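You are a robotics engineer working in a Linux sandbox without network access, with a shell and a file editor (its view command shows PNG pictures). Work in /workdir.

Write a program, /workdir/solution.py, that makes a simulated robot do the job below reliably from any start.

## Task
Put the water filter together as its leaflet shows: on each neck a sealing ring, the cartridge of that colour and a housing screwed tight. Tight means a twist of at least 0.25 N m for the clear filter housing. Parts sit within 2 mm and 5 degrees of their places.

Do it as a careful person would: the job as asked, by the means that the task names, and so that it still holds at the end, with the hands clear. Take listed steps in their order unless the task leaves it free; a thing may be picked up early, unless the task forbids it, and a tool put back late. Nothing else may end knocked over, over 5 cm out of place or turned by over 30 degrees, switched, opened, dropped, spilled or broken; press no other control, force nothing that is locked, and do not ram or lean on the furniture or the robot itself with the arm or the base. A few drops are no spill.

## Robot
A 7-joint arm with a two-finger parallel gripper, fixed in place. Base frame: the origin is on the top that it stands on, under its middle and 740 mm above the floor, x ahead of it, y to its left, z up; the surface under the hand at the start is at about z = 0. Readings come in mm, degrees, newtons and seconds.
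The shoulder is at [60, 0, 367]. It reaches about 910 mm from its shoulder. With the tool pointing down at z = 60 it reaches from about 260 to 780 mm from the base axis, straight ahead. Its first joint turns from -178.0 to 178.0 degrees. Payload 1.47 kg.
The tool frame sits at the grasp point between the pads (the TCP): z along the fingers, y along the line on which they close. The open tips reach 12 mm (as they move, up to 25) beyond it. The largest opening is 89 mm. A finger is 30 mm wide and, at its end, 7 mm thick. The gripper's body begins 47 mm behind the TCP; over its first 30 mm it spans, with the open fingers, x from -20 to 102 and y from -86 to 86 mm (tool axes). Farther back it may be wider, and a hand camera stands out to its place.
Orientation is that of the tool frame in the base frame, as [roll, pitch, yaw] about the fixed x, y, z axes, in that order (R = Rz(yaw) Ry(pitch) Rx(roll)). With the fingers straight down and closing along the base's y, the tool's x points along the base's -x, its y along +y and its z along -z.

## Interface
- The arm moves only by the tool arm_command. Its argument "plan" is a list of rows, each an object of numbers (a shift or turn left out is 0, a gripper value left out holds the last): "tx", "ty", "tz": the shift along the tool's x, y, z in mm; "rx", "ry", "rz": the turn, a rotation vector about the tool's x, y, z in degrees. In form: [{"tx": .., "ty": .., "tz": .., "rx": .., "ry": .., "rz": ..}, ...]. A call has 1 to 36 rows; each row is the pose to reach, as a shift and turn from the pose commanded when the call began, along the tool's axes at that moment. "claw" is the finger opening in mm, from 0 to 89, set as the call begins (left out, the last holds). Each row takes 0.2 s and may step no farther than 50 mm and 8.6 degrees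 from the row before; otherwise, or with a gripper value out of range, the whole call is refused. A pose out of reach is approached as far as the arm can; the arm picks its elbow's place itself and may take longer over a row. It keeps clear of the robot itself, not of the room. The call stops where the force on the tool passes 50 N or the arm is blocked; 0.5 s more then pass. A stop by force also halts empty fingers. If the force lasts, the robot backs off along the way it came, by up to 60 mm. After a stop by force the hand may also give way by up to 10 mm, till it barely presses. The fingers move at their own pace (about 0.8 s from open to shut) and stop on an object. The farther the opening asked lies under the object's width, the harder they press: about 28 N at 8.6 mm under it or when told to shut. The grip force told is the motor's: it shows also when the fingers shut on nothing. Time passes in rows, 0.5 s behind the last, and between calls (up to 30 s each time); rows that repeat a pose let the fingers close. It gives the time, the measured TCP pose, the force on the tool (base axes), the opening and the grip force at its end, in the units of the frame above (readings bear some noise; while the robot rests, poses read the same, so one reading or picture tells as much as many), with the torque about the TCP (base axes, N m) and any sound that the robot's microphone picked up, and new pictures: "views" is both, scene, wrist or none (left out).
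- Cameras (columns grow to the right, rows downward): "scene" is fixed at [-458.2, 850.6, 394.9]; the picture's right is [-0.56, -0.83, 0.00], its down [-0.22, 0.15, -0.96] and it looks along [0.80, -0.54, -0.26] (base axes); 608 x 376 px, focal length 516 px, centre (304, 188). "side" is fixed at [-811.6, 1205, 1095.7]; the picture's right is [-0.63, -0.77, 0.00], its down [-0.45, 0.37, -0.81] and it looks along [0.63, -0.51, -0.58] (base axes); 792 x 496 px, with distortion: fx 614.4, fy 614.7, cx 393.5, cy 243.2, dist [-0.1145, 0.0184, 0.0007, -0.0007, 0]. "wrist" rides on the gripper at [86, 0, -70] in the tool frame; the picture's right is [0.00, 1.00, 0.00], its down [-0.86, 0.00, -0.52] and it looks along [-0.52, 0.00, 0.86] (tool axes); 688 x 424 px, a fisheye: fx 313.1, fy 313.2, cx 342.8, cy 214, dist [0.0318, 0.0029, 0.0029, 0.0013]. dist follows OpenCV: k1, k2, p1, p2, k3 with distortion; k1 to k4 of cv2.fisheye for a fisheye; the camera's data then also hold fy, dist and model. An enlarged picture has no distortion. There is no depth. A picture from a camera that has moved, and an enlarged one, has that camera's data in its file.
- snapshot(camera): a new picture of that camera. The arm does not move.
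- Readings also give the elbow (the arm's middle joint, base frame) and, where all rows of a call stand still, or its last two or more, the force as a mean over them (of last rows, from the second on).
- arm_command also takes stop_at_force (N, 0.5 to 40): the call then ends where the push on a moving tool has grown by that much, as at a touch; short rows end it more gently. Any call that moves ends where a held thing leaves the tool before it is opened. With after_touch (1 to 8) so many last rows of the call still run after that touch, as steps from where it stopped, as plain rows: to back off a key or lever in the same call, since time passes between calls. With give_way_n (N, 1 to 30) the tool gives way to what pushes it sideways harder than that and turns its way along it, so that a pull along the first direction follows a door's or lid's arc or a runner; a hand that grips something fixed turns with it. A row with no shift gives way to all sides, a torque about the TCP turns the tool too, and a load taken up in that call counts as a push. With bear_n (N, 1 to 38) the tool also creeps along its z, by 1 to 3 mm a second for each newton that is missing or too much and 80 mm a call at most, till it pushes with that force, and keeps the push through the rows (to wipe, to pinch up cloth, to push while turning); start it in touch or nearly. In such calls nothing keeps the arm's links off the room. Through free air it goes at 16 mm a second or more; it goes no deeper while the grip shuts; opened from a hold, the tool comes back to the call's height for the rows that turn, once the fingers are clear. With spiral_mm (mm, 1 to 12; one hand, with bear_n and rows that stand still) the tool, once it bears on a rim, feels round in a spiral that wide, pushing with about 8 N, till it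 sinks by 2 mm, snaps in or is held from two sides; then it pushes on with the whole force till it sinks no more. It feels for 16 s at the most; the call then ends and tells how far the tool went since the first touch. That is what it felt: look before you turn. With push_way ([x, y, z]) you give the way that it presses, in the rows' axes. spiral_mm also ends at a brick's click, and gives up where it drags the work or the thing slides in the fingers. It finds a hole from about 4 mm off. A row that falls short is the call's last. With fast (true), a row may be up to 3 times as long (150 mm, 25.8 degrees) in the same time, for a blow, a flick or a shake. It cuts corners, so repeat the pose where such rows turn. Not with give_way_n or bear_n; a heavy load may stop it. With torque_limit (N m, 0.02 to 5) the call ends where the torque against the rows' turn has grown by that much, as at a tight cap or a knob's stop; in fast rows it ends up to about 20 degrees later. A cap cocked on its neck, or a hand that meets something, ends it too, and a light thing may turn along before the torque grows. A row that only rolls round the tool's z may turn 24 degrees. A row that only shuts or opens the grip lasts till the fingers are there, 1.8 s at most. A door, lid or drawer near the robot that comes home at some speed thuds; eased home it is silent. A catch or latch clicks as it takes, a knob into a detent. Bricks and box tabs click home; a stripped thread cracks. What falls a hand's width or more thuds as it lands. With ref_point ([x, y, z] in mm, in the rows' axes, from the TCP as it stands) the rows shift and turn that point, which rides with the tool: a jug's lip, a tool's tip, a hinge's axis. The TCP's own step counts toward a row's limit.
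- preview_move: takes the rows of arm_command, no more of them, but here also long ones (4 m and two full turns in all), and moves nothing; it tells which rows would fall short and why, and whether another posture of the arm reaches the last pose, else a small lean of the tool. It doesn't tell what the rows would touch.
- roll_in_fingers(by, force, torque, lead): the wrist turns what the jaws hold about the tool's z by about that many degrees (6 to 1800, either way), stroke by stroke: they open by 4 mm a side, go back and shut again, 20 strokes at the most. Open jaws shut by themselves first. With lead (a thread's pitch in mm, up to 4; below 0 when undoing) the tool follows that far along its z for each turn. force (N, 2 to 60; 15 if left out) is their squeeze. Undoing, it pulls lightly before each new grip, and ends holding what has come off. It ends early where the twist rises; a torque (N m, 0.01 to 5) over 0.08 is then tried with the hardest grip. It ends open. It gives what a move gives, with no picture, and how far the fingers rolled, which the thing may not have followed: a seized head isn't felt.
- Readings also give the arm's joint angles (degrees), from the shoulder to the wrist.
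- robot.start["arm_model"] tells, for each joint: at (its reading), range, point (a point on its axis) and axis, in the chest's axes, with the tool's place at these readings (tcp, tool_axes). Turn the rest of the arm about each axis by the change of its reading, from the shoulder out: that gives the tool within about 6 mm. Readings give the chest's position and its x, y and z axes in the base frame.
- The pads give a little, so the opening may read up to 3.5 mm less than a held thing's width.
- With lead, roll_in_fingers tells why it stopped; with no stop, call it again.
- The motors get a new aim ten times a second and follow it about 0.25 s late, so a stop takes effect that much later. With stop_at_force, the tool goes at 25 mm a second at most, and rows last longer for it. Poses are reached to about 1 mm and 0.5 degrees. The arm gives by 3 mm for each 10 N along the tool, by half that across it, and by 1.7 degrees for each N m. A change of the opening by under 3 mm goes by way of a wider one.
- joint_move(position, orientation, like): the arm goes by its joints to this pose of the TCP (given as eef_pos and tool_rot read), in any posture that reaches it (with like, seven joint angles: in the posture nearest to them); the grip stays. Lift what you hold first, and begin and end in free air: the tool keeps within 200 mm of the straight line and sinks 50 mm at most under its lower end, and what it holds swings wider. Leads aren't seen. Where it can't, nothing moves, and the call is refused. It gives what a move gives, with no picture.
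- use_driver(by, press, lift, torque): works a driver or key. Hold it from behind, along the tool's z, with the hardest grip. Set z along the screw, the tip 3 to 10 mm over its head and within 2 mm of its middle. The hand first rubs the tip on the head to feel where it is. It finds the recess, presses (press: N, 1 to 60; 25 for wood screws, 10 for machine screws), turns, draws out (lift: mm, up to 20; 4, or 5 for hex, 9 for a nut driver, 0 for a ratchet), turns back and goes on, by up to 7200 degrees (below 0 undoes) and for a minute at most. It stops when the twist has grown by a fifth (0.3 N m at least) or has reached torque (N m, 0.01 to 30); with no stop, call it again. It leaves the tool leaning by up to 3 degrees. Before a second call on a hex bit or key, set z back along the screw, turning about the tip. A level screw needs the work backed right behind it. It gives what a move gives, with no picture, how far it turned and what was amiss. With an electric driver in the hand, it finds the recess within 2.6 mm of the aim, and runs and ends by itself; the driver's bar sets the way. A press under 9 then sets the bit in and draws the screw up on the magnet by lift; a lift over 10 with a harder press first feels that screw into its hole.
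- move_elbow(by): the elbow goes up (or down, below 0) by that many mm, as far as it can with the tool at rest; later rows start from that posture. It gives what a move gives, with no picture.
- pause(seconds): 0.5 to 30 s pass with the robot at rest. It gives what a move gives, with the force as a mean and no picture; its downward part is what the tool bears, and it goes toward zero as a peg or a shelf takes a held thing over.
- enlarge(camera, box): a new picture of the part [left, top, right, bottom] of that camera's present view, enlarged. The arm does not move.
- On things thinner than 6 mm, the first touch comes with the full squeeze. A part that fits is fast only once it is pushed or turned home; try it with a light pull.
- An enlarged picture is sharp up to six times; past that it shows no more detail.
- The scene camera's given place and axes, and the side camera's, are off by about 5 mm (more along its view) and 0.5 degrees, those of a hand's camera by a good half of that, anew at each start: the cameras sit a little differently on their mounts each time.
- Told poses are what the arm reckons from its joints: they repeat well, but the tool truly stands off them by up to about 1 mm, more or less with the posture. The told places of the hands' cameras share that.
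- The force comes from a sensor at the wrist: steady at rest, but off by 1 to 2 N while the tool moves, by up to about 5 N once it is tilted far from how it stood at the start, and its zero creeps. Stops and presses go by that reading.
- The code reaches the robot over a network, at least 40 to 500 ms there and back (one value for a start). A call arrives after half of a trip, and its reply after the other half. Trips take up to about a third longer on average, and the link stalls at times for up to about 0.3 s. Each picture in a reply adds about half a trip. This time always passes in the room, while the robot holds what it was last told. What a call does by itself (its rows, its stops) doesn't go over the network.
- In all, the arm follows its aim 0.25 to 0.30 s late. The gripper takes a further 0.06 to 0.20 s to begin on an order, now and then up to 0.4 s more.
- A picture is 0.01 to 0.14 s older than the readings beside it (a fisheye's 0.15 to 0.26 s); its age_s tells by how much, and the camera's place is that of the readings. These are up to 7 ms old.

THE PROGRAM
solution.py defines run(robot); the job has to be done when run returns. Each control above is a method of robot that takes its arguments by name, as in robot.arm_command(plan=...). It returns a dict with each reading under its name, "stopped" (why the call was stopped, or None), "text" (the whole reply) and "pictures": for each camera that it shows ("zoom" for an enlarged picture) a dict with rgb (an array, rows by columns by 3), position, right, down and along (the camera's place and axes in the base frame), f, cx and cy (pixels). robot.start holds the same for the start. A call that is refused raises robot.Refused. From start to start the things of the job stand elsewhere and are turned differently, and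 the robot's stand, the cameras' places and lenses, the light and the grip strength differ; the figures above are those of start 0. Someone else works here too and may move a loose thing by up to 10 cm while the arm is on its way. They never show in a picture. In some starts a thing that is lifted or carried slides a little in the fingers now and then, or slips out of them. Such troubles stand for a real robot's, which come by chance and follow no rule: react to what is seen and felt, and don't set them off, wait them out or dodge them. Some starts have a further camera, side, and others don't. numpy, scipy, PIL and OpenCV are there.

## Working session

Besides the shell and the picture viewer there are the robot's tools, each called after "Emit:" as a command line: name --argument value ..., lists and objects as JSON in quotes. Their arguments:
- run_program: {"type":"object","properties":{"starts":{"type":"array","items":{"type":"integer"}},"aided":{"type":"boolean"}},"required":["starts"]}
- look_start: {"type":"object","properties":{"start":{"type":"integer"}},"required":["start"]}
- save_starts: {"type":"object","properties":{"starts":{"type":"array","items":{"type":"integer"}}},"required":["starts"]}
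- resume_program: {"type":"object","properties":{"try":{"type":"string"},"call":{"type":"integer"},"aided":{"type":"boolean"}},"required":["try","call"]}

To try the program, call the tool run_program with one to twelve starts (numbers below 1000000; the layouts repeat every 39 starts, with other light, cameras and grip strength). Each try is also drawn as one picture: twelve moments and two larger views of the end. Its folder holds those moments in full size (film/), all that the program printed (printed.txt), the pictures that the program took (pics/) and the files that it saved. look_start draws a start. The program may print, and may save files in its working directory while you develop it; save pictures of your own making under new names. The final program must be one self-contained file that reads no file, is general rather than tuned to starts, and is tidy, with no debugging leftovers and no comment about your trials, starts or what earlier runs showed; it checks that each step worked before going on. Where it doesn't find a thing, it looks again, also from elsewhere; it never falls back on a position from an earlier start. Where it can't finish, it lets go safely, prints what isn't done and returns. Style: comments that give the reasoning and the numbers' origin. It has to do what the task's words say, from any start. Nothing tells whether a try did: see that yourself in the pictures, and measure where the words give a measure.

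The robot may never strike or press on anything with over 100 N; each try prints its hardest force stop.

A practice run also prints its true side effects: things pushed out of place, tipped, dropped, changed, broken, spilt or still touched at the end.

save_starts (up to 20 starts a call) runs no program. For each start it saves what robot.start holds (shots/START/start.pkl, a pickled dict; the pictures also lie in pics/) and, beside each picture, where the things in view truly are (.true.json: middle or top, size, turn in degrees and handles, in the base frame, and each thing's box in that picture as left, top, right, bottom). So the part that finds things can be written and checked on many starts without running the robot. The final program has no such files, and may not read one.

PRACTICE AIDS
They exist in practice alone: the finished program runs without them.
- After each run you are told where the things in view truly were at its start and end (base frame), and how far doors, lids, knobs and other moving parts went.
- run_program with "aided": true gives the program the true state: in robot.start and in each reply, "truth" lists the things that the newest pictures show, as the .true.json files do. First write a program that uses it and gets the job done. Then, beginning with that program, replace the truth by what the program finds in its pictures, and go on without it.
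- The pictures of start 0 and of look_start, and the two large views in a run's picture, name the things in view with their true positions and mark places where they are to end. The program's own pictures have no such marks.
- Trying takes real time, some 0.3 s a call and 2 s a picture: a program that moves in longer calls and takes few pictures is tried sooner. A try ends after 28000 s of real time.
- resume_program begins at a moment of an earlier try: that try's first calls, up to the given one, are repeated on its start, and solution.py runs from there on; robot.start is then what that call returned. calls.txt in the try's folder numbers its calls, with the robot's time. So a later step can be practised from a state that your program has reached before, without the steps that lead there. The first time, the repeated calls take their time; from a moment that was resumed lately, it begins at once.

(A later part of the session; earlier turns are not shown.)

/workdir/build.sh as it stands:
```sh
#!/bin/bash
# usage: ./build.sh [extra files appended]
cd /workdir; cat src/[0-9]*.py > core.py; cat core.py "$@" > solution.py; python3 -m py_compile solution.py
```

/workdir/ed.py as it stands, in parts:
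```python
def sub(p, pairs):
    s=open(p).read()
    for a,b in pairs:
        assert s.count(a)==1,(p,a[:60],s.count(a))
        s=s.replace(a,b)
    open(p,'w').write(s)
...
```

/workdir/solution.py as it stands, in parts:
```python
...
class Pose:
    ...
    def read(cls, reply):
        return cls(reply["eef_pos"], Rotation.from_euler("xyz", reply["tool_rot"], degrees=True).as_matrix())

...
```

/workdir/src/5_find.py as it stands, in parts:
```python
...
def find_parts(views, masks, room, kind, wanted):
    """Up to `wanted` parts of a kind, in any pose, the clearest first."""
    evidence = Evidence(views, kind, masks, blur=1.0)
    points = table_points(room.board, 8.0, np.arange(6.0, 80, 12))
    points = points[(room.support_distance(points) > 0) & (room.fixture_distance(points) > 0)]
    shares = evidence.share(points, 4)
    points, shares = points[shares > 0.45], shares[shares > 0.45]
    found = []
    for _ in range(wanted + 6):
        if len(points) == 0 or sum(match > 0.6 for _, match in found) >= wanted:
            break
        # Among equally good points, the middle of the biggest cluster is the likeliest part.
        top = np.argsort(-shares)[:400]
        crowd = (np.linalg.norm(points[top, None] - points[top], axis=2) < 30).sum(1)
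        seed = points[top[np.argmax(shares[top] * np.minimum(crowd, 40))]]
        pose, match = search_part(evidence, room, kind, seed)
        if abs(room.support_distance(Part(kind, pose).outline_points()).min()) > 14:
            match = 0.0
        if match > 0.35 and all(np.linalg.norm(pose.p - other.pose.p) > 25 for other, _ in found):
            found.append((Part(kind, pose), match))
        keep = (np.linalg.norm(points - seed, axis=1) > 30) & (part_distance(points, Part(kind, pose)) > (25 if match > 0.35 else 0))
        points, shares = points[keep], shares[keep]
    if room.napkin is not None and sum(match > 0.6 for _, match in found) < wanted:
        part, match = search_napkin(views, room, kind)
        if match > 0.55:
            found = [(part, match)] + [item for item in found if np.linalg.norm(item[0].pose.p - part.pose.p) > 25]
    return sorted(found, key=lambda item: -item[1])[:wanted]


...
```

```bash
cd /workdir && cat src/8_hand.py; cat resume.sh; cat x_stop.py; cat dev_log.py
```

```text
# ---------------------------------------------------------------- taking up and putting down

# The hand comes and goes along its fingers, from this far back; the tips are then clear of the part.
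STAND_OFF = 50.0
# A ring squashes when gripped across, so its wall is pinched, this far from its middle.
RING_GRIP = 21.3
# The gaps asked for round a grip, in turn. The last one is for a part that is hemmed in: the hand's
# balls are drawn a little large, and the way in is guarded by force.
GRIP_MARGINS = (6.5, 2.0, -2.0)
# Of an outline that truly is where it is fitted, 0.8 and more lies on edges.
GOOD_FIT = 0.6


def grip_across(part, angle, roll, along, beyond):
    """The tool's pose for a grip across a cartridge or housing.

    The hand stands `angle` off the part's upper end and is rolled about its axis; the tips
    reach `beyond` the axis, at `along` from the part's middle.
    """
    axis = part.pose.z
    toward = UP if abs(axis[2]) < 0.7 else AXIS - part.pose.p
    side = turn(axis * roll) @ unit(toward - axis * (toward @ axis)) * (-1 if angle < 0 else 1)
    cos, sin, _ = heading(angle)
    back, x = cos * axis + sin * side, sin * axis - cos * side
    place = part.pose((0, 0, along)) + back * (tip_depth(GRIP_WIDTH[part.kind]) - beyond)
    return Pose(place, np.c_[x, np.cross(x, back), -back])


def plunge(pose, depth=STAND_OFF):
    """The path from a pose onward along its fingers."""
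    return straight(pose, pose.shifted(pose.z * depth), 10.0)


def alike(a, b):
    """Whether two poses are the same but for the errors of measuring."""
    return np.linalg.norm(a.p - b.p) < 4 and np.linalg.norm(turn_of(a.rot.T @ b.rot)) < 20


def angle_in_hand(held):
    return float(np.degrees(np.arctan2(held.pose.z[0], -held.pose.z[2])))


class Hand(Pilot):
    """Measures loose parts, takes them up, stands them upright and sets them down."""

    def __init__(self, robot):
        super().__init__(robot)
        # Poses from which a grip has failed; they are not tried again.
        self.hindered = []

    def examine(self, part):
        """Measures a part on two close-ups from different sides, and finds out which end is its upper one."""
        for _ in range(2):
            if part.kind in COLOURS and abs(part.pose.z[2]) < 0.7:
                # A lying cartridge is seen from both ends, as flat as may be, to see its bore.
                sides, leans = bearing(part.pose.z) + np.array([0, 180]), (-20, -5, 10, 25, 40)
            else:
                sides, leans = bearing(part.pose.p - AXIS) + np.array([-50, 50]), (0, 15, -15, 30, -30, 45)
            sides = sorted(sides, key=lambda side: abs(wrap(side - self.pose.yaw)))
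            views = [self.close_up(part.outline_points(), 25.0) for side in sides if self.face(part.pose.p, 210, side, leans)]
            if not views:
                raise Trouble("the camera can't get to the %s" % name_of(part.kind))
            seen, quality = measure_part(views, part, self.room.parts(part), self.room)
            shift = np.linalg.norm(seen.pose.p - part.pose.p)
            if quality < GOOD_FIT and shift < 15:
                break
            part.pose = seen.pose
            if shift < 15:
                if upside_down(views, part):
                    part.pose = Pose.along(part.pose.p, -part.pose.z)
                return
        raise Trouble("the %s is not where it was seen" % name_of(part.kind))

    def twist_change(self, pose):
        return abs(lean_and_twist(pose)[1] - lean_and_twist(self.pose)[1])

    def hand_gap(self, pose, part, over_support=5.0):
        """The hand's least gap to other things on its way into a grip; supports may come `over_support` nearer."""
        opened, shut = hand_balls(CLEAR_WIDTH[part.kind]), hand_balls(GRIP_WIDTH[part.kind])
        balls = [placed(shut, pose)] + [placed(opened, pose.shifted(-pose.z * back)) for back in (0, STAND_OFF / 2, STAND_OFF)]
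        return self.room.clearance(np.vstack(balls), but=part, over_support=over_support)

    def ring_grips(self, ring, shares, margin):
        """Grips on a ring's wall, the tips level with its underside; best where they land on both rails.

        The hand takes on one of the `shares` of the ring's tilt.
        """
        tilt, found = swing(UP, ring.pose.z), []
        for share, side, hand in itertools.product(shares if ring.tilt > 5 else [0.0], range(0, 360, 15), (-90, 90)):
            lean, outward = turn(turn_of(tilt) * share), tilt @ heading(side)
            pose = Pose(ring.end(-1) + outward * RING_GRIP + lean @ UP * tip_depth(CLEAR_WIDTH["ring"]), lean @ tool_down(side + hand))
            gap = self.hand_gap(pose, ring)
            # The pads have to be about square to the wall.
            if gap > margin and abs(outward @ pose.z) < 0.45:
                off_rails = abs(outward @ self.room.board.rot[:, 1])
                found.append((10 * max(0.0, 4 - gap) + 10 * off_rails + 0.02 * self.twist_change(pose) + cramped(pose), pose))
        return [pose for _, pose in sorted(found, key=lambda item: item[0])]

    def straight_grips(self, part):
        """Grips from above with the part's axis along the fingers, as it is needed on a neck."""
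        if part.kind == "ring":
            return self.ring_grips(part, [1.0], 0.0)
        if part.tilt > 35:
            return []
        # The pads lie on a cartridge's top 33 mm, and on a housing's tube just under its dome.
        along = part.length / 2 - (21.0 if part.kind == "housing" else 17.0)
        gaps = {roll: self.hand_gap(grip_across(part, 0, roll, along, 16.0), part) for roll in range(0, 360, 15)}
        grips = {roll: grip_across(part, 0, roll, along, 16.0) for roll, gap in gaps.items() if gap > 6.5}
        return [grips[roll] for roll in sorted(grips, key=lambda r: 0.05 * self.twist_change(grips[r]) - min(gaps[r], 20))]

    def slanted_grips(self, part, margin):
        """Grips for a part that lies, stands on its head or is far out; they keep `margin` from other things.

        Up to 70 degrees off its upper end it can be stood up at once, with the hand leaning
        that much; from the other grips it is first laid down nearer by and the right way round.
        """
        if part.kind == "ring":
            yield from self.ring_grips(part, np.linspace(0, 1, 5), margin)
            return
        choices = []
        for size, sign, roll in itertools.product((15, 25, 35, 45, 55, 65, 78, 90, 105, 120, 135, 145), (-1, 1), range(0, 360, 10)):
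            pose = grip_across(part, sign * size, roll, 0.0, 0.0)
            lean, later = angle_between(pose.z, -UP), size if size < 70 else abs(size - 90)
            # Where the middle is hemmed in or out of reach, an end will do.
            shares = (0.18, 0.0, 0.38) if size < 70 else (0.0, -0.15, -0.36, 0.36)
            if lean < 60:
                cost = max(lean, later) + 60 * abs(pose.rot[2, 1]) + 200 * (size > 70)
                choices += [(cost + 12 * rank, sign * size, roll, share) for rank, share in enumerate(shares)]
        for _, angle, roll, share in sorted(choices):
            for beyond in (14.0, 10.0, 7.0, 5.0):
                pose = grip_across(part, angle, roll, share * part.length, beyond)
                palm, radii = pose(PALM_BALLS[:, :3]), PALM_BALLS[:, 3]
                # When the part is stood up, the hand must not reach down to the table.
                stands = abs(angle) > 70 or ((palm - part.end(-1)) @ part.pose.z - radii).min() > 8
                if stands and (part_distance(palm, part) - radii).min() > 4 and self.hand_gap(pose, part, margin - 1.5) > margin:
                    yield pose
                    break

    def can_grip(self, grip):
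        return next(self.postures(grip, plunge(grip, -STAND_OFF)), None) is not None

    def take(self, part, grips):
        """Takes a part by the first grip that the arm can get to; False if there is none."""
        kind = part.kind
        self.open_to(CLEAR_WIDTH[kind])
        goals = (grip.shifted(-grip.z * STAND_OFF) for grip in grips)
        above = self.travel((goal for goal in goals if not any(alike(goal, other) for other in self.hindered)), plunge)
        if above is None:
            return False
        # One last look: the part may have been moved meanwhile. A housing seen end-on shows enough edges
        # to tell that it is still there, but too few to better the aim.
        seen, quality = fit_part([self.close_up(part.outline_points())], part, self.room.parts(part), (3, 3, 0.3, 0.3, 0.3, 1))
        if quality < GOOD_FIT / 2:
            raise Trouble("the %s is no longer where it was" % name_of(kind))
        if quality > GOOD_FIT - 0.1:
            above, part.pose = above.shifted(seen.pose.p - part.pose.p), seen.pose
        self.go(above)
        # A ring is only 4 mm high, so the tips feel for what it lies on.
        grip = above.shifted(above.z * (STAND_OFF + (1.0 if kind == "ring" else 0.0)))
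        if self.feel(grip, 3.0 if kind == "ring" else 5.0):
            if np.linalg.norm(grip.p - self.pose.p) > 4.0:
                self.hindered.append(above)
                raise Trouble("the fingers met something on the way to the %s" % name_of(kind))
            self.go(self.aim.shifted(-grip.z * 0.3))
        self.claw(0.0)
        if abs(self.opening - GRIP_WIDTH[kind]) > 4.0:
            self.hindered.append(above)
            self.claw(CLEAR_WIDTH[kind])
            raise Trouble("the fingers missed the %s" % name_of(kind))
        self.room.loose.remove(part)
        self.held = part.moved(self.pose.inverse())
        # Closing has drawn the part between the pads and laid it flat against them.
        x, y, z = self.held.pose.p
        middle = (0.0, np.sign(y) * RING_GRIP, tip_depth(GRIP_WIDTH[kind]) - 2) if kind == "ring" else (x, 0.0, z)
        self.held.pose = Pose.along(middle, self.held.pose.z * (1, 0, 1))
        # A part that is caught on a neck would take the loose base along, so it is tried with a light pull.
        if self.room.floor(part.pose.p)[0] == DECK and self.feel(self.aim.shifted(UP * 12), 8.0):
            self.go(grip)
            self.release()
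            raise Trouble("the %s is caught on the base" % name_of(kind))
        return True

    def take_slanted(self, part):
        return any(self.take(part, self.slanted_grips(part, margin)) for margin in GRIP_MARGINS)

    def make_room(self, part):
        """Moves aside the loose part that is most in the way of a grip on `part`."""
        room = self.room
        others, room.loose = [other for other in room.loose if other is not part], [part]
        grips = itertools.chain(self.straight_grips(part), *(self.slanted_grips(part, margin) for margin in GRIP_MARGINS))
        grip = next((grip for grip in grips if self.can_grip(grip)), None)
        room.loose += others
        if grip is not None:
            balls = np.vstack([placed(hand_balls(CLEAR_WIDTH[part.kind]), pose) for pose in plunge(grip, -STAND_OFF)])
            gaps = {other: (part_distance(balls[:, :3], other) - balls[:, 3]).min() for other in others}
            for other in sorted((other for other in others if gaps[other] < 15), key=gaps.get):
                self.examine(other)
                if self.take(other, self.straight_grips(other)) or self.take_slanted(other):
                    self.set_down(lambda spot: flat_distance(spot, part.pose.p) > 170)
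                    return
        raise Trouble("there is no way to grip the %s" % name_of(part.kind))

    def fetch(self, part):
        """Takes a measured part from above; one that can't be taken well so is first stood up on a free spot."""
        for _ in range(5):
            if self.take(part, self.straight_grips(part)):
                # A leaning ring may be caught by a corner of the pads only. It then reads thinner, and would turn between them.
                if self.opening > GRIP_WIDTH[part.kind] - 2.5:
                    return
                part = self.set_down()
            elif self.take_slanted(part):
                part = self.set_down()
            else:
                self.make_room(part)
            self.examine(part)
        raise Trouble("the %s won't stand upright" % name_of(part.kind))

    def measure_held(self, view):
        """Finds the held part in a close-up. It can slide along the pads and turn between them, little else."""
        tool = self.pose
        expected = self.held.moved(tool)
        best = expected, 0.0
        for slide, angle in itertools.product((0, 8, -8, 16), (0, 10, -10, 20, -20)):
            start = self.held.moved(tool @ Pose((0, 0, slide)) @ Pose(UP * 10, turn((0, angle, 0))) @ Pose(-UP * 10))
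            best = max(best, fit_part([view], start, (), (4, 0.5, 4, 1, 6, 1), tool.rot), key=lambda fit: fit[1])
            if best[1] > 0.75:
                break
        if best[1] < GOOD_FIT - 0.1:
            raise Trouble("the %s has shifted in the fingers" % name_of(self.held.kind))
        self.held = best[0].moved(tool.inverse())

    def carrying(self, middle, axis, rot):
        """The tool's pose, turned little from `rot`, that gives the held part this middle and axis."""
        rot = swing(rot @ self.held.pose.z, axis) @ rot
        return Pose(middle - rot @ self.held.pose.p, rot)

    def free_spots(self, lean):
        """Even places with room for the hand all round, in easy reach of a hand that leans so much; the nearest first."""
        room = self.room
        spots = table_points(room.board, 20.0, [0.0])
        spots[:, 2] = room.floor(spots)
        reach = np.hypot(*(spots - AXIS)[:, :2].T)
        keep = (reach > 350) & (reach < 560) & (spots[:, 2] < DECK)
        keep &= (np.abs(room.board.local(spots)[:, :2]) < TABLE_HALF - 130).all(1)
        for around in np.vstack([circle(12) * 30, circle(20) * 55]):
            keep &= (room.floor(spots + around) == spots[:, 2]) & (room.support_distance(spots + around + UP * 15) > 14)
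        gaps = np.min([room.fixture_distance(spots + UP * 40)] + [part_distance(spots + UP * 40, part) for part in room.parts()], 0)
        costs = np.linalg.norm(spots - self.pose.p, axis=1) + 5 * np.maximum(0, 110 - gaps)
        costs += 3 * np.maximum(0, 290 + WRIST * abs(heading(lean)[1]) - reach)
        picked = []
        for spot in spots[keep & (gaps > 60)][np.argsort(costs[keep & (gaps > 60)])]:
            if all(flat_distance(spot, other) > 50 for other in picked):
                picked.append(spot)
        return picked

    def hovering(self, spot, upright, rot):
        """The tool's pose, turned little from `rot`, that holds the part upright or lying, 20 mm over a spot."""
        if self.held.kind == "ring":
            # A ring falls flat by itself, so the hand need not lean.
            depth = max(tip_depth(self.opening), self.held.outline_points()[:, 2].max())
            return Pose(spot + UP * (depth + 20) - rot @ self.held.pose.p * (1, 1, 0), rot)
        height, axis = (self.held.length / 2, UP) if upright else (self.held.radius, unit(rot @ self.held.pose.z * (1, 1, 0)))
        return self.carrying(spot + UP * (height + 20), axis, rot)

    def landing_gap(self, pose):
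        """The opened hand's room 20 mm under a pose; it may come 17 mm nearer to the table than to other things."""
        return self.room.clearance(placed(hand_balls(CLEAR_WIDTH[self.held.kind]), pose.shifted(-UP * 20)), over_support=17.0)

    def can_stand_up(self, part):
        """Whether the hand could take a lying part from its upper end's side, so as to stand it up."""
        grips = (grip_across(part, angle, 0, 0.18 * part.length, 7.0) for angle in (45, -45, 55))
        return any(self.hand_gap(grip, part) > 6.5 and self.room.fixture_distance(grip(PALM_BALLS[:, :3])).min() > 60
                   and self.can_grip(grip) for grip in grips)

    def setting_poses(self, upright, allowed):
        angle = 0.0 if self.held.kind == "ring" else angle_in_hand(self.held)
        lean = angle if upright else angle - np.copysign(90, angle)
        for spot in filter(allowed, self.free_spots(lean if upright else 45)):
            poses = [self.hovering(spot, upright, tool_down(side, lean)) for side in range(0, 360, 15)]
            # The fingers had best point away from the robot, now or in the grip that is to stand the part up.
            inward = heading(bearing(AXIS - spot))
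            poses.sort(key=lambda pose: 0.005 * self.twist_change(pose) + (pose.z if upright else -pose.rot @ self.held.pose.z) @ inward)
            for pose in poses[:16]:
                if self.landing_gap(pose) > 15 and (upright or self.can_stand_up(self.held.moved(pose.shifted(-UP * 20)))):
                    yield pose

    def set_down(self, allowed=lambda spot: True):
        """Sets the held part on a free spot, upright if its grip allows, and gives it back as a loose part."""
        def work(pose):
            return [pose.shifted(-UP * 20)] + plunge(pose.shifted(-UP * 20), -STAND_OFF)

        size = 0.0 if self.held.kind == "ring" else abs(angle_in_hand(self.held))
        for upright in [True] * (size < 72) + [False] * (size > 30):
            above = self.travel(self.setting_poses(upright, allowed), work)
            if above is not None:
                middle = above(self.held.pose.p)
                self.measure_held(self.close_up(self.held.moved(self.pose).outline_points(), 20.0))
                better = self.hovering(np.r_[middle[:2], self.room.floor(middle)], upright, self.aim.rot)
                if self.landing_gap(better) > 10:
                    self.try_rows(straight(self.aim, better, 15.0), work(better))
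                return self.put_down()
        raise Trouble("there is no free spot for the %s" % name_of(self.held.kind))

    def put_down(self):
        """Lowers the held part till it touches, lets go and draws back."""
        points = self.held.moved(self.pose).outline_points()
        self.feel(self.aim.shifted(-UP * ((points[:, 2] - self.room.floor(points)).min() + 5)), 3.0)
        return self.release()

    def release(self):
        part = self.held.moved(self.pose)
        self.claw(CLEAR_WIDTH[part.kind])
        self.room.loose.append(part)
        self.withdraw()
        return part

    def withdraw(self):
        """Draws the hand back along its fingers, which must not be shut on anything.

        Where the robot's own body or a joint's end bars that, the hand rolls a little and swerves outward.
        """
        self.rejoin()
        if self.reply["grasp_force"] > 2 and self.opening > 3:
            self.claw(min(89.0, self.opening + 14))
        plain, gap = plunge(self.aim, -STAND_OFF), min(3.0, self.gap(self.aim) - 2)
        outward, escapes = heading(bearing(self.aim.p - AXIS)), []
        for swerve, roll in itertools.product((0, 8, 20, 50), (0, 20, -20, 45, -45)):
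            rolled = self.aim @ Pose(rot=turn(UP * roll))
            escapes.append(straight(self.aim, rolled, 10.0) + straight(rolled, rolled.shifted(outward * swerve - rolled.z * STAND_OFF), 10.0))
        paths = itertools.chain([plain], (path for path in escapes[1:] if all(self.gap(pose) > gap for pose in path)))
        self.follow(next(filter(self.can_follow, paths), plain))

    def let_go(self):
        """After a trouble: sets down what the hand holds, on a free spot or else right there, and draws back."""
        for way in (self.set_down, self.put_down):
            if self.held is not None:
                with suppress(Trouble, self.robot.Refused):
                    way()
                    return
        if self.room.board is not None and self.aim.p[2] < CEILING - STAND_OFF:
            with suppress(Trouble, self.robot.Refused):
                self.withdraw()
#!/bin/bash
# usage: ./resume.sh runs/NNN_startS CALL [extras]  -> builds solution.py with that state
cd /workdir; echo "_STATE = ($2, '$(base64 -w0 $1/state_$(printf %03d $2).pkl)')" > _state.py; shift; shift; ./build.sh dev_log.py _state.py "$@"
_fit0 = Job.fit
def _fit(self, kind, index):
    if kind != 'ring': raise KeyError('enough')
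    return _fit0(self, kind, index)
Job.fit = _fit
ATTEMPTS = 4


# ---- development tracing (not part of the final program)
import time as _time, pickle as _pickle, traceback as _tb
np.set_printoptions(suppress=True, precision=1, linewidth=200)
_J = []; _V = [0]; _T0 = _time.time(); _DEPTH = [0]; _N = [0]
def _fmt(o):
    if isinstance(o, Part): return '%s@%s/%s' % (o.kind, o.pose.p, np.round(o.pose.z * 57.3, 0))
    if isinstance(o, Pose): return 'P%s/y%.1f/l%.0f' % (o.p, o.yaw, min(angle_between(o.z, -UP), angle_between(o.z, UP)))
    if isinstance(o, (float, np.floating)): return '%.2f' % o
    if isinstance(o, (tuple, list)): return '(' + ', '.join(map(_fmt, o[:6])) + ')'
    if isinstance(o, View): return 'V'
    if isinstance(o, (int, str, bool, type(None), np.ndarray, np.bool_)): return str(o)
    return '.'
def _log(*a):
    t = _J[0].reply['time'] if _J else 0
    with open('log.txt', 'a') as f: f.write('%4d %5.0f %4.0f ' % (_N[0], t, _time.time() - _T0) + ' ' * _DEPTH[0] + ' '.join(x if isinstance(x, str) else _fmt(x) for x in a) + '\n')
def _wrap(owner, name, args=0, enter=False, state=False):
    fn = globals()[name] if owner is None else getattr(owner, name)
    def w(*a, **k):
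        shown = _fmt(list(a[1:1 + args])) if args else ''
        if enter: _log('>' + name, shown); _DEPTH[0] += 1
        try: r = fn(*a, **k)
        except Exception as e:
            if enter: _DEPTH[0] -= 1
            _log('!' + name, repr(e)[:200]); raise
        if enter: _DEPTH[0] -= 1
        if not enter or r is not None or state:
            j = _J[0] if _J else None
            _log(name, '' if enter else shown, '->', r, *(('|', j.pose, 'w%.1f' % j.opening, 'F', np.array(j.reply['force']), 'J', j.joints.round(), j.reply.get('stopped')) if state else ()))
        return r
    if owner is None: globals()[name] = w
    else: setattr(owner, name, w)
for _n in ('find_base', 'find_leaflet', 'find_napkin', 'find_parts', 'fit_base', 'fit_mount', 'fit_part', 'bore_shade', 'read_labels'): _wrap(None, _n)
_mp = measure_part
def measure_part(*a):
    g = globals(); keep = g['fit_part']; g['fit_part'] = _FP
    try: r = _mp(*a)
    finally: g['fit_part'] = keep
    _log('measure_part', r); return r
_FP = fit_part.__closure__[[c.cell_contents.__class__.__name__ for c in fit_part.__closure__].index('function')].cell_contents
for _n in ('feel', 'push_down', 'claw'): _wrap(Arm, _n, 1, state=True)
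_wrap(Pilot, 'travel', state=True); pass
for _n in ('examine', 'take', 'set_down', 'let_go', 'release'): _wrap(Hand, _n, 1, True)
for _n in ('survey', 'fit', 'place', 'align', 'screw_tight', 'press_home', 'sits_home'): _wrap(Job, _n, 2, True)
_mh = Hand.measure_held
def _measure_held(self, view):
    before = self.held; _mh(self, view); _log('held', before, '=>', self.held)
Hand.measure_held = _measure_held
def _plain(o):
    if isinstance(o, Pose): return ('P', o.p, o.rot)
    if isinstance(o, Part): return ('T', o.kind, _plain(o.pose))
    if isinstance(o, list): return [_plain(x) for x in o]
    return o
def _object(o):
    if isinstance(o, tuple) and isinstance(o[0], str) and o[0] in 'PT': return Pose(o[1], o[2]) if o[0] == 'P' else Part(o[1], _object(o[2]))
    if isinstance(o, list): return [_object(x) for x in o]
    return o
_ns = Job.next_step
def _next_step(self):
    state = {k: _plain(getattr(self, k)) for k in ('mount', 'gain', 'labels', 'aim', 'camera')}
    state['lens'] = dict(self.lens, rgb=self.lens['rgb'].shape)
    _pickle.dump((state, {k: _plain(v) for k, v in vars(self.room).items()}), open('state_%03d.pkl' % _N[0], 'wb'))
    return _ns(self)
Job.next_step = _next_step
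_STATE = None; _LIMIT = 6000
def _make(robot):
    if _STATE is None: job = Job(_Robot(robot))
    else:
        import base64
        _N[0] = _STATE[0]; state, room = _pickle.loads(base64.b64decode(_STATE[1]))
        state['lens']['rgb'] = np.zeros(state['lens']['rgb'], np.uint8)
        proxy = _Robot(robot); proxy.start = dict(robot.start, pictures={'wrist': state['lens']})
        job = Job(proxy); job.surveyed = True
        K = job.kinematics; print('model at', K.at, 'now', job.joints); K.tool = Pose(); K.tool = K.chain(job.joints)[2].inverse() @ job.pose; K.stretched = K.chain(np.zeros(7))
        for k, v in state.items(): setattr(job, k, _object(v))
        for k, v in room.items(): setattr(job.room, k, _object(v))
    job.rejoin(); _J.append(job); return job
class _Robot:
    def __init__(self, r): self._r = r; self.start = r.start; self.Refused = r.Refused
    def __getattr__(self, n):
        fn = getattr(self._r, n)
        def w(**k):
            if _time.time() - _T0 > _LIMIT: raise KeyError('time is up')
            try: r = fn(**k)
            except self.Refused as e:
                _log('REFUSED', n, str(e)[:80], np.array(k.get('like', [])).round(), np.array(k.get('position', [])).round()); raise
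            _N[0] += 1
            if n in ('roll_in_fingers', 'move_elbow', 'joint_move'): _log(n, np.array(r['eef_pos']), np.array(r['joint angles']).round(), np.array(r['torque']) * 100, r.get('fingers rolled'), r.get('strokes'), r.get('stopped'))
            elif n == 'arm_command' and r.get('stopped') and 'stop_at_force' not in k: _log('STOP', r['stopped'])
            elif n in ('enlarge', 'snapshot'): _log('pic', n)
            if 'sound' in r: _log('SOUND', str(r['sound']))
            return r
        return w
def run(robot):
    job = _make(robot)
    try:
        job.assemble(); job.finish()
    except Exception:
        _log(_tb.format_exc()); print(_tb.format_exc()[-600:])
    _log('end', job.room.stacks)
```

```bash
cd /workdir && export OMP_NUM_THREADS=1 OPENBLAS_NUM_THREADS=1 && cat ed.py | head -20 && python3 - <<'E'
from ed import *
sub('src/5_find.py', [("""    if room.napkin is not None and sum(match > 0.6 for _, match in found) < wanted:
""", """    # White and black things can't be told from the napkin's checks and their shadows.
    if room.napkin is not None and kind not in ("white", "black") and sum(match > 0.6 for _, match in found) < wanted:
""")])
E
./resume.sh runs/038_start142 493 x_stop.py && python3 -c "import ast;ast.parse(open('solution.py').read())"
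```

```text
def sub(p, pairs):
    s=open(p).read()
    for a,b in pairs:
        assert s.count(a)==1,(p,a[:60],s.count(a))
        s=s.replace(a,b)
    open(p,'w').write(s)
def between(p,a,b,new):
    s=open(p).read(); i=s.index(a); j=s.index(b,i) if b else len(s); open(p,'w').write(s[:i]+new+s[j:])
```

Emit:
resume_program --try "038_start142" --call 493

```text
start 142: the program ran to its end; ended at 1026 s after 195 calls; force stops 0; side effects: none; picture: runs/042_start142/film.png
truly, at the start (base frame, mm): red sealing ring middle [399.0, 139.0, 22.0], turned 45.0 degrees; white filter cartridge middle [104.0, -312.0, 52.0], turned -85.0 degrees; red sealing ring middle [466.0, 71.0, 22.0], turned 45.0 degrees; black filter cartridge middle [95.0, -241.0, 52.0], turned -145.0 degrees; red sealing ring middle [533.0, 4.0, 22.0], turned 45.0 degrees; orange filter cartridge middle [379.0, -156.0, 52.0], turned -69.0 degrees; clear filter housing middle [438.0, 249.0, 63.0], turned -21.0 degrees; clear filter housing middle [492.0, -69.0, 63.0], turned -144.0 degrees; clear filter housing middle [709.0, 5.0, 26.0], turned -140.0 degrees; green parts board middle [314.0, -81.0, 10.0], turned -135.0 degrees; filter base middle [257.0, -44.0, 79.0], turned -135.0 degrees; filter leaflet middle [453.0, -332.0, 133.0], turned -133.0 degrees
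truly, at the end (base frame, mm): red sealing ring middle [343.0, 33.0, 42.0], turned -135.0 degrees; white filter cartridge middle [104.0, -312.0, 52.0], turned -85.0 degrees; red sealing ring middle [222.0, -88.0, 42.0], turned -133.0 degrees; black filter cartridge middle [95.0, -241.0, 52.0], turned -145.0 degrees; red sealing ring middle [282.0, -28.0, 42.0], turned -2.0 degrees; orange filter cartridge middle [379.0, -156.0, 52.0], turned -69.0 degrees; clear filter housing middle [438.0, 249.0, 63.0], turned -21.0 degrees; clear filter housing middle [492.0, -69.0, 63.0], turned -144.0 degrees; clear filter housing middle [709.0, 5.0, 26.0], turned -140.0 degrees; filter base middle [257.0, -44.0, 79.0], turned -135.0 degrees; green parts board middle [314.0, -81.0, 10.0], turned -135.0 degrees; filter leaflet middle [453.0, -332.0, 133.0], turned -133.0 degrees
model at [-98.  -53.6  73.  130.6  51.9  78.  129.8] now [  13.6  -24.6  -40.   163.8   -7.3   46.4 -129.7]
Looking again, because the ring is not where it was seen
Looking again, because the ring has turned in the fingers
Traceback (most recent call last):
  File "solution.py", line 2253, in run
    job.assemble(); job.finish()
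    ~~~~~~~~~~~~^^
  File "solution.py", line 2133, in assemble
    self.fit(*self.next_step())
    ~~~~~~~~^^^^^^^^^^^^^^^^^^^
  File "solution.py", line 2260, in _fit
    if kind != 'ring': raise KeyError('enough')
                       ^^^^^^^^^^^^^^^^^^^^^^^^
KeyError: 'enough'
```

```bash
cd /workdir && cut -c1-190 runs/042_start142/log.txt | grep -v " pic " | head -120
```

```text
 493   720    2 >fit (ring, 2)
 493   720    2  >examine (ring@[ 495.3 -150.6   18.8]/[-23.  12.  51.])
 495   724    7   travel  -> P[ 488.1 -152.   143.5]/y10.9/l0 | P[ 487.9 -151.7  142.6]/y10.7/l0 w88.4 F [-0.8 -0.1  0.7] J [ 18.  20. -37. 131.  21.  35. -46.] None
 498   728   15   travel  -> P[ 493.9 -143.4  143.5]/y-79.1/l0 | P[ 493.2 -142.9  143.3]/y-79.0/l0 w88.4 F [-0.5  0.   0.5] J [ 31.  24. -49. 130.  30.  37.  39.] None
 499   728   19   measure_part (ring@[ 498.5 -209.3   22.8]/[32. 47.  6.], 0.32)
 501   733   25   travel  -> P[ 485.4 -172.2  141.4]/y-70.5/l15 | P[ 484.4 -172.4  141. ]/y-70.6/l15 w88.4 F [-0.6 -0.3  0.3] J [ 40.  25. -56. 139.  23.  20.  38.] None
 504   737   30   travel  -> P[ 459.8 -202.1  141.4]/y-10.5/l15 | P[ 459.6 -202.2  140.8]/y-10.6/l15 w88.4 F [-0.3 -0.1  0.7] J [ -1.  12. -23. 144.  39.  13. -48.] None
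 505   737   34   measure_part (ring@[ 491.5 -190.7   23.7]/[ 50. -25. -11.], 0.42)
 505   737   34  !examine Trouble('the ring is not where it was seen')
 505   737   34 !fit Trouble('the ring is not where it was seen')
 505   737   34 >let_go ()
 507   742   39 >survey ()
 509   747   44  travel  -> P[ -49.7 -388.3  293.7]/y-105.8/l10 | P[ -49.1 -388.7  296.3]/y-105.6/l10 w88.4 F [-0.3 -0.1  0.5] J [-46.  -5. -58. 124.  -5.  69.   4.] None
 512   750   51  travel  -> P[ 131.  -453.3  314.9]/y-81.1/l5 | P[ 131.6 -453.8  315. ]/y-81.4/l5 w88.4 F [-0.4 -0.1  0.5] J [-35.  -7. -44. 126.  -6.  54.   5.] None
 515   753   56  travel  -> P[ 327.6 -309.2  314.9]/y-49.1/l5 | P[ 328.  -309.1  315.2]/y-49.2/l5 w88.4 F [-0.4 -0.3  0.4] J [-21. -16. -26. 135.  -9.  54.   7.] None
 518   755   61  travel  -> P[ 295.4 -228.5  293.7]/y-44.1/l10 | P[ 295.  -228.6  294.3]/y-44.1/l10 w88.4 F [-0.4  0.   0.5] J [-19. -19. -23. 139.  -7.  69.   7.] None
 521   759   67  travel  -> P[374.4  93.4 314.9]/y16.6/l5 | P[374.9  93.1 315.2]/y16.6/l5 w88.4 F [-0.7 -0.2  0.6] J [ 13. -32.   3. 149.   2.  57.  -2.] None
 524   761   73  travel  -> P[435.4 -53.2 314.6]/y-8.1/l20 | P[434.9 -54.3 315.1]/y-8.1/l20 w88.4 F [-0.4 -0.1  0.5] J [ -2. -31.  -6. 154.  -5.  37.   3.] None
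 527   764   78  travel  -> P[633.1  90.3 314.6]/y8.9/l20 | P[633.7  89.7 314.9]/y9.0/l20 w88.4 F [-0.5 -0.2  0.2] J [  8.   9.   1. 115.  -0.  36.   0.] None
 530   767   83  travel  -> P[455.2 257.1 314.6]/y33.0/l20 | P[455.7 257.  314.8]/y32.9/l20 w88.4 F [-0.3 -0.1  0.5] J [ 20. -11.  13. 138.   4.  33.  -3.] None
 531   767   87  find_leaflet  -> P[ 385.9 -269.4    0. ]/y-133.0/l0
 531   767   87  find_napkin  -> ([650.1 291.2   0. ], 126.49)
 531   767   87  find_base  -> P[283.9 -27.8   0. ]/y-134.5/l0
 533   776   96  travel  -> P[305.4   2.4 173.4]/y-127.3/l15 | P[305.6   2.8 173.4]/y-127.4/l15 w88.4 F [-0.4 -0.1  0.3] J [-20. -22.  30. 164.   1.  46. 134.] None
 536   781  103  travel  -> P[309.9 -32.  176.3]/y-7.3/l15 | P[310.1 -32.2 176. ]/y-7.2/l15 w88.4 F [-0.4  0.   0. ] J [ -6. -15.  -1. 158.  -1.  51.   0.] None
 539   786  111  travel  -> P[296.9 -64.2 173.4]/y112.7/l15 | P[297.2 -64.9 173.1]/y112.8/l15 w88.4 F [-0.3 -0.1  0.8] J [   8.  -23.  -34.  164.   -2.   46. -134.] None
 540   786  113  fit_base  -> (P[282.  -28.5  -0.1]/y-135.2/l0, 0.98)
 540   786  119  find_parts  -> ((ring@[343.8  33.7  40.2]/[-5. -1. 57.], 0.72), (ring@[598.5 280.3  18. ]/[ 25. -17. -49.], 0.65), (ring@[283.7 -27.4  41.1]/[  4.   3. -57.], 0.57))
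 540   786  120  find_parts  -> ((housing@[712.5   4.3  24.6]/[ 43. -38.  -5.], 0.77), (housing@[440.8 248.5  59.9]/[-1.  1. 57.], 0.76), (housing@[493.5 -70.3  61.3]/[ 1. -3. 57.], 0.69))
 540   786  121  find_parts  -> ((white@[ 105.5 -311.8   55.9]/[-2. -0. 57.], 0.77))
 540   786  122  find_parts  -> ((black@[  96.8 -241.3   56. ]/[ 1. -1. 57.], 0.81))
 540   786  122  find_parts  -> ((orange@[ 379.3 -156.9   50.8]/[-0. -3. 57.], 0.79))
 540   786  122 >fit (ring, 2)
 540   786  122  >examine (ring@[598.5 280.3  18. ]/[ 25. -17. -49.])
 542   799  132   travel  -> P[596.3 273.3 142.7]/y72.5/l0 | P[597.2 273.5 142.6]/y72.4/l0 w88.4 F [-0.4  0.2  0.6] J [ 41.  40. -18.  94.  15.  48. -55.] None
 545   804  139   travel  -> P[591.5 282.5 142.7]/y-17.5/l0 | P[591.7 282.7 142.8]/y-17.4/l0 w88.4 F [-0.5 -0.2  0.3] J [ 56.  44. -35.  94.  30.  52.  27.] None
 546   804  142   measure_part (ring@[596.4 279.7  16.1]/[ 25. -18. -48.], 0.97)
 546   804  142  >take (ring@[596.4 279.7  16.1]/[-25.  18.  48.])
 547   806  144   claw (24.00) -> None | P[591.7 282.6 142.9]/y-17.4/l0 w23.6 F [-0.4 -0.3  0.4] J [ 56.  44. -35.  94.  30.  52.  27.] None
 549   809  147   travel  -> P[550.3 287.2  76.2]/y-46.6/l32 | P[550.4 287.1  76.2]/y-46.6/l32 w23.6 F [-0.2 -0.1  0.1] J [ 88.  60. -51. 111.  25.  24.  78.] None
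 550   809  148   fit_part  -> (ring@[597.  280.7  16.3]/[-25.  18.  49.], 0.96)
 552   815  164   feel (P[572.8 272.2  33.2]/y-46.6/l32) -> False | P[573.  271.6  33.4]/y-46.6/l32 w23.6 F [-0.3  0.1  0.2] J [ 81.  65. -46. 107.  26.  20.  77.] None
 553   816  171   claw (0.00) -> None | P[573.  271.6  33.4]/y-46.6/l32 w11.2 F [-0.3  0.2  0.3] J [ 81.  65. -46. 107.  26.  20.  77.] None
 553   816  171  take  -> True
 553   816  171  >place (2)
 556   827  209   joint_move [609.  146.9 166.1] [ 54.  30. -38. 120.  36.  23.  80.] [ 4. -6.  2.] None None None
 557   829  212   joint_move [634.9   3.2 262.2] [ 15.  11. -13. 127.  54.  12.  87.] [ 2. -3.  1.] None None None
 558   831  216   joint_move [ 579.4 -172.2  389.5] [-21.  -8.  10. 135.  70.   1.  96.] [ 1. -2.  2.] None None None
 559   832  220   joint_move [ 432.3 -303.9  463.8] [-60. -26.  35. 143.  89. -11. 102.] [ 2. -4.  9.] None None None
 560   835  223   joint_move [ 323.5 -238.9  195.4] [-86.   4.  70. 149. 114. -29. 111.] [ 6. -2.  1.] None None None
 561   836  228   joint_move [242.8 -88.3 193.1] [-120.   36.  115.  156.  136.  -50.  122.] [  2. -10.  -1.] None None None
 563   841  232   travel  -> P[242.9 -88.4 100.9]/y89.8/l0 | P[242.7 -88.3 101.1]/y89.7/l0 w5.2 F [-0.3 -0.3  0.7] J [-90.  23.  79. 160. 124. -27. 132.] None
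 563   841  232   >align (2, 76.00)
 564   841  234    fit_part  -> (ring@[221.4 -90.2  81.4]/[ 0.  2. 57.], 0.46)
 564   841  234    fit_part  -> (ring@[221.5 -89.8  77. ]/[ 0. -9. 57.], 0.31)
 564   841  234    fit_part  -> (ring@[221.5 -90.1  76.9]/[ 0. 15. 55.], 0.31)
 564   841  235    fit_part  -> (ring@[221.7 -88.8  77.1]/[  0. -12.  56.], 0.34)
 564   841  235    fit_part  -> (ring@[221.4 -93.4  81.3]/[ 0. 17. 55.], 0.39)
 564   841  235    fit_part  -> (ring@[221.7 -90.9  71.2]/[ 0.  4. 57.], 0.29)
 564   841  235    fit_part  -> (ring@[221.5 -87.6  69.5]/[  0. -10.  56.], 0.22)
 564   841  235    fit_part  -> (ring@[221.6 -93.2  69.7]/[ 0. 11. 56.], 0.28)
 564   841  235    fit_part  -> (ring@[221.3 -83.7  69.5]/[  0. -21.  53.], 0.16)
 564   841  235    fit_part  -> (ring@[221.1 -93.   71. ]/[ 0. 16. 55.], 0.41)
 564   841  235    fit_part  -> (ring@[221.7 -87.9  87.1]/[ 1.  8. 57.], 0.45)
 564   841  235    fit_part  -> (ring@[221.4 -87.6  87.8]/[ -0. -12.  56.], 0.27)
 564   841  236    fit_part  -> (ring@[221.6 -89.1  86.1]/[ 1. 11. 56.], 0.49)
 564   841  236    fit_part  -> (ring@[221.5 -85.7  84.5]/[ -0. -22.  53.], 0.32)
 564   841  236    fit_part  -> (ring@[221.6 -98.3  85.4]/[ 0. 19. 54.], 0.60)
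 564   841  236    fit_part  -> (ring@[221.5 -88.7  62.4]/[ 0.  4. 57.], 0.24)
 564   841  236    fit_part  -> (ring@[221.5 -87.5  59.7]/[ 0. -7. 57.], 0.34)
 564   841  236    fit_part  -> (ring@[221.1 -87.7  68.2]/[ 1. 18. 54.], 0.36)
 564   841  236    fit_part  -> (ring@[221.6 -86.1  59.7]/[ -0. -19.  54.], 0.24)
 564   841  236    fit_part  -> (ring@[221.2 -89.8  65.7]/[ 0. 23. 52.], 0.29)
 564   841  236    held ring@[  0.  -21.3  23. ]/[  0.   0. -57.] => ring@[-10.2 -21.   15.7]/[ 19.  -0. -54.]
 564   841  236   !align Trouble('the ring has turned in the fingers')
 564   841  236  !place Trouble('the ring has turned in the fingers')
 564   841  236 !fit Trouble('the ring has turned in the fingers')
 564   841  236 >let_go ()
 564   841  236  >set_down ()
 567   849  253   joint_move [379.7 -65.9 181.8] [-92.  29. 100. 149. 115. -38.  72.] [ -3. -10.   1.] None None None
 568   850  257   joint_move [477.1  48.7 161.3] [-54.  18.  73. 148.  86. -15.  30.] [ 5. -3.  2.] None None None
 569   852  262   joint_move [472.3 200.8 173. ] [-21.  10.  50. 146.  57.   5. -14.] [-3. -6. -3.] None None None
 570   855  266   joint_move [384.9 293.3 202.4] [  8.  -0.  31. 144.  29.  26. -57.] [ 3. -5. -2.] None None None
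 571   857  269   joint_move [306.7 292.  246.5] [  48.  -10.    1.  142.    0.   48. -100.] [ 3. -2. -1.] None None None
 573   862  275   travel  -> P[306.7 291.9  46.5]/y150.0/l0 | P[307.6 291.   46.2]/y150.0/l0 w5.2 F [-0.3 -0.1  0.2] J [ 48.  24.   1. 146.  -3.  11. -98.] None
 574   862  277   fit_part  -> (ring@[305.6 267.7  30.2]/[-17.   9.  54.], 0.74)
 574   862  277   fit_part  -> (ring@[305.1 268.3  30.2]/[-13.   7.  55.], 0.64)
 574   862  277   fit_part  -> (ring@[305.  268.3  31.4]/[-23.  13.  51.], 0.65)
 574   862  278   fit_part  -> (ring@[305.6 268.1  26.8]/[-5.  2. 57.], 0.53)
 574   862  278   fit_part  -> (ring@[303.8 268.9  34.3]/[-31.  18.  45.], 0.50)
 574   862  278   fit_part  -> (ring@[305.9 267.5  29.3]/[-16.   9.  54.], 0.63)
 574   862  278   fit_part  -> (ring@[306.8 267.4  20.1]/[-10.   6.  56.], 0.28)
 574   862  278   fit_part  -> (ring@[306.2 267.   29.1]/[-22.  12.  51.], 0.75)
 574   862  278   fit_part  -> (ring@[306.5 267.6  18.5]/[-4.  2. 57.], 0.33)
 574   862  278   fit_part  -> (ring@[305.2 268.   30.7]/[-30.  17.  46.], 0.53)
 574   862  278   fit_part  -> (ring@[307.1 267.   35.9]/[-13.   7.  55.], 0.39)
 574   862  278   fit_part  -> (ring@[306.7 267.7  33.8]/[-5.  2. 57.], 0.48)
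 574   862  278   fit_part  -> (ring@[306.9 267.5  39.3]/[-25.  14.  50.], 0.36)
 574   862  278   fit_part  -> (ring@[305.8 268.1  33. ]/[-0. -1. 57.], 0.57)
 574   862  278   fit_part  -> (ring@[306.6 267.5  39.2]/[-31.  18.  45.], 0.37)
 574   862  279   fit_part  -> (ring@[309.6 265.7  16.7]/[-19.  10.  53.], 0.43)
 574   862  279   fit_part  -> (ring@[304.8 268.3  18.7]/[-10.   6.  56.], 0.33)
 574   862  279   fit_part  -> (ring@[309.8 265.6  17.1]/[-24.  14.  50.], 0.44)
 574   862  279   fit_part  -> (ring@[302.4 269.2  14.5]/[ 7. -5. 57.], 0.30)
 574   862  279   fit_part  -> (ring@[308.5 266.3  19.7]/[-32.  18.  44.], 0.30)
 574   862  279   held ring@[-10.2 -21.   15.7]/[ 19.  -0. -54.] => ring@[-10.7 -21.5  17.1]/[ 25.  -0. -52.]
 577   867  286   feel (P[306.5 292.5  25.8]/y150.0/l0) -> True | P[307.1 293.1  36.5]/y150.0/l0 w5.2 F [-0.1  0.   0.5] J [ 48.  26.   1. 145.  -4.  10. -97.] stopped in row 6: the force on
 577   867  286   >release ()
 578   868  288    claw (24.00) -> None | P[307.5 292.   36.4]/y150.0/l0 w24.0 F [-0.1 -0.2  0.3] J [ 48.  26.   1. 145.  -4.  10. -97.] None
 580   870  290   release  -> ring@[305.7 269.1  19.4]/[-22.  12.  51.]
 580   870  290  set_down  -> ring@[305.7 269.1  19.4]/[-22.  12.  51.]
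 580   870  290 >survey ()
 582   875  295  travel  -> P[456.7 256.1 314.6]/y32.8/l20 | P[456.  256.  314.4]/y32.9/l20 w24.0 F [-0.1  0.   0.4] J [ 28. -11.   4. 138.   2.  33.  -1.] None
 583   877  296  claw (89.00) -> None | P[456.8 255.9 314.3]/y32.9/l20 w88.8 F [-0.2  0.   0.4] J [ 28. -11.   4. 138.   2.  33.  -1.] None
 586   880  301  travel  -> P[634.2  88.8 314.6]/y8.8/l20 | P[634.5  88.8 313.8]/y8.8/l20 w88.8 F [-0.1 -0.1  0.2] J [ 16.   9.  -7. 115.   2.  36.  -2.] None
 589   883  307  travel  -> P[436.2 -54.2 314.6]/y-8.2/l20 | P[436.1 -54.3 313.8]/y-8.1/l20 w88.8 F [-0.2  0.   0.3] J [  6. -31. -14. 154. -13.  37.   9.] None
 592   886  312  travel  -> P[375.6  92.5 314.9]/y16.3/l5 | P[375.5  92.5 315.5]/y16.1/l5 w88.8 F [-0.3 -0.1  0.3] J [ 22. -31.  -5. 149.  -3.  58.   3.] None
 595   889  317  travel  -> P[ 296.  -229.   293.7]/y-44.1/l10 | P[ 297.1 -229.3  294. ]/y-43.9/l10 w88.8 F [-0.2  0.1  0.1] J [ -8. -20. -33. 138. -11.  70.  10.] None
 598   891  321  travel  -> P[ 327.9 -310.   314.9]/y-49.2/l5 | P[ 328.4 -309.8  314.6]/y-49.3/l5 w88.8 F [-0.4  0.2  0.1] J [-11. -17. -36. 135. -13.  56.  10.] None
 601   895  327  travel  -> P[ 131.  -453.6  314.9]/y-81.1/l5 | P[ 131.2 -453.5  314.7]/y-81.0/l5 w88.8 F [-0.1 -0.2  0.4] J [-25.  -8. -54. 126.  -8.  54.   6.] None
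```

View /workdir/runs/042_start142/film.png

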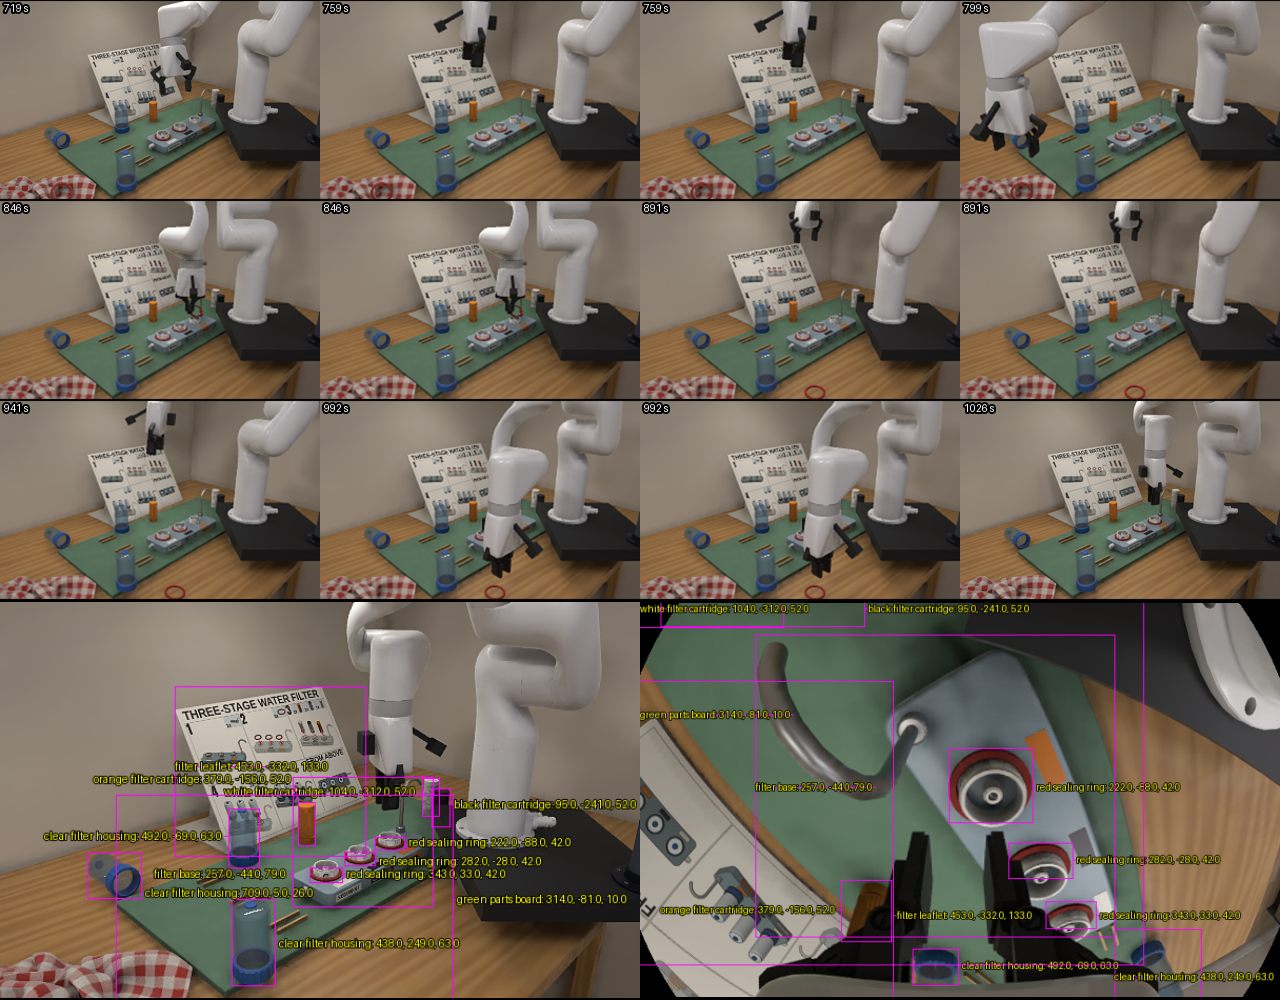

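```bash
cd /workdir && export OMP_NUM_THREADS=1 OPENBLAS_NUM_THREADS=1 && ./build.sh && rm -rf src_042 && cp -r src src_042 && (timeout 560 python3 t_plan.py 5 6 20 28 31 33 > p1.txt 2>&1 & timeout 560 python3 t_plan.py 9 4 14 16 26 0 > p2.txt 2>&1; wait); cut -c1-220 p1.txt p2.txt
```

```text
5 0 t775 calls 226 pics 59 sets 3 blind 0 detours 5 hops 13/6 ref 0/0 lev 31 jump 12 short 0 cpu 40  jmax147 tops 134/1 275/8
6 0 t1093 calls 338 pics 55 sets 2 blind 0 detours 18 hops 65/33 ref 10/0 lev 30 jump 11 short 0 cpu 74  jmax142 tops 324/45 284/31 191/28 231/4 382/56 318/47 280/1 356/52 493/65
20 0 t711 calls 202 pics 55 sets 2 blind 0 detours 4 hops 11/6 ref 1/0 lev 24 jump 12 short 0 cpu 33  jmax131 tops 324/34 276/11
28 0 t737 calls 215 pics 55 sets 2 blind 0 detours 6 hops 18/5 ref 3/0 lev 29 jump 11 short 0 cpu 34  jmax164 tops 203/28
31 0 t766 calls 224 pics 63 sets 4 blind 0 detours 4 hops 10/6 ref 12/0 lev 25 jump 11 short 0 cpu 36  jmax118 tops 124/1 264/10
33 0 t767 calls 230 pics 55 sets 2 blind 0 detours 7 hops 21/8 ref 22/1 lev 24 jump 12 short 0 cpu 35  jmax150 tops 134/1 191/28
9 0 t687 calls 189 pics 51 sets 1 blind 0 detours 4 hops 10/0 ref 0/0 lev 30 jump 11 short 0 cpu 34  jmax165 tops  J7x6
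4 0 t847 calls 249 pics 55 sets 2 blind 0 detours 9 hops 29/16 ref 2/0 lev 22 jump 12 short 0 cpu 45  jmax152 tops 170/1 284/38 369/55 464/63 J7x18
14 0 t697 calls 198 pics 51 sets 1 blind 0 detours 4 hops 12/3 ref 8/0 lev 31 jump 12 short 0 cpu 32  jmax145 tops 387/55
16 0 t1085 calls 347 pics 51 sets 1 blind 0 detours 21 hops 80/38 ref 14/2 lev 13 jump 12 short 0 cpu 86  jmax164 tops 350/47 284/27 444/43 405/57 317/47 333/52 436/62 579/74 464/63
26 0 t1116 calls 362 pics 55 sets 2 blind 0 detours 25 hops 81/34 ref 14/1 lev 29 jump 11 short 0 cpu 88  jmax153 tops 324/41 244/27 241/36 212/0 324/48 230/55 333/47 291/4 597/77 447/60 J7x36
0 0 t710 calls 212 pics 47 sets 0 blind 0 detours 7 hops 22/11 ref 7/0 lev 32 jump 11 short 0 cpu 44  jmax142 tops 137/1 355/52 513/70 J7x2
```

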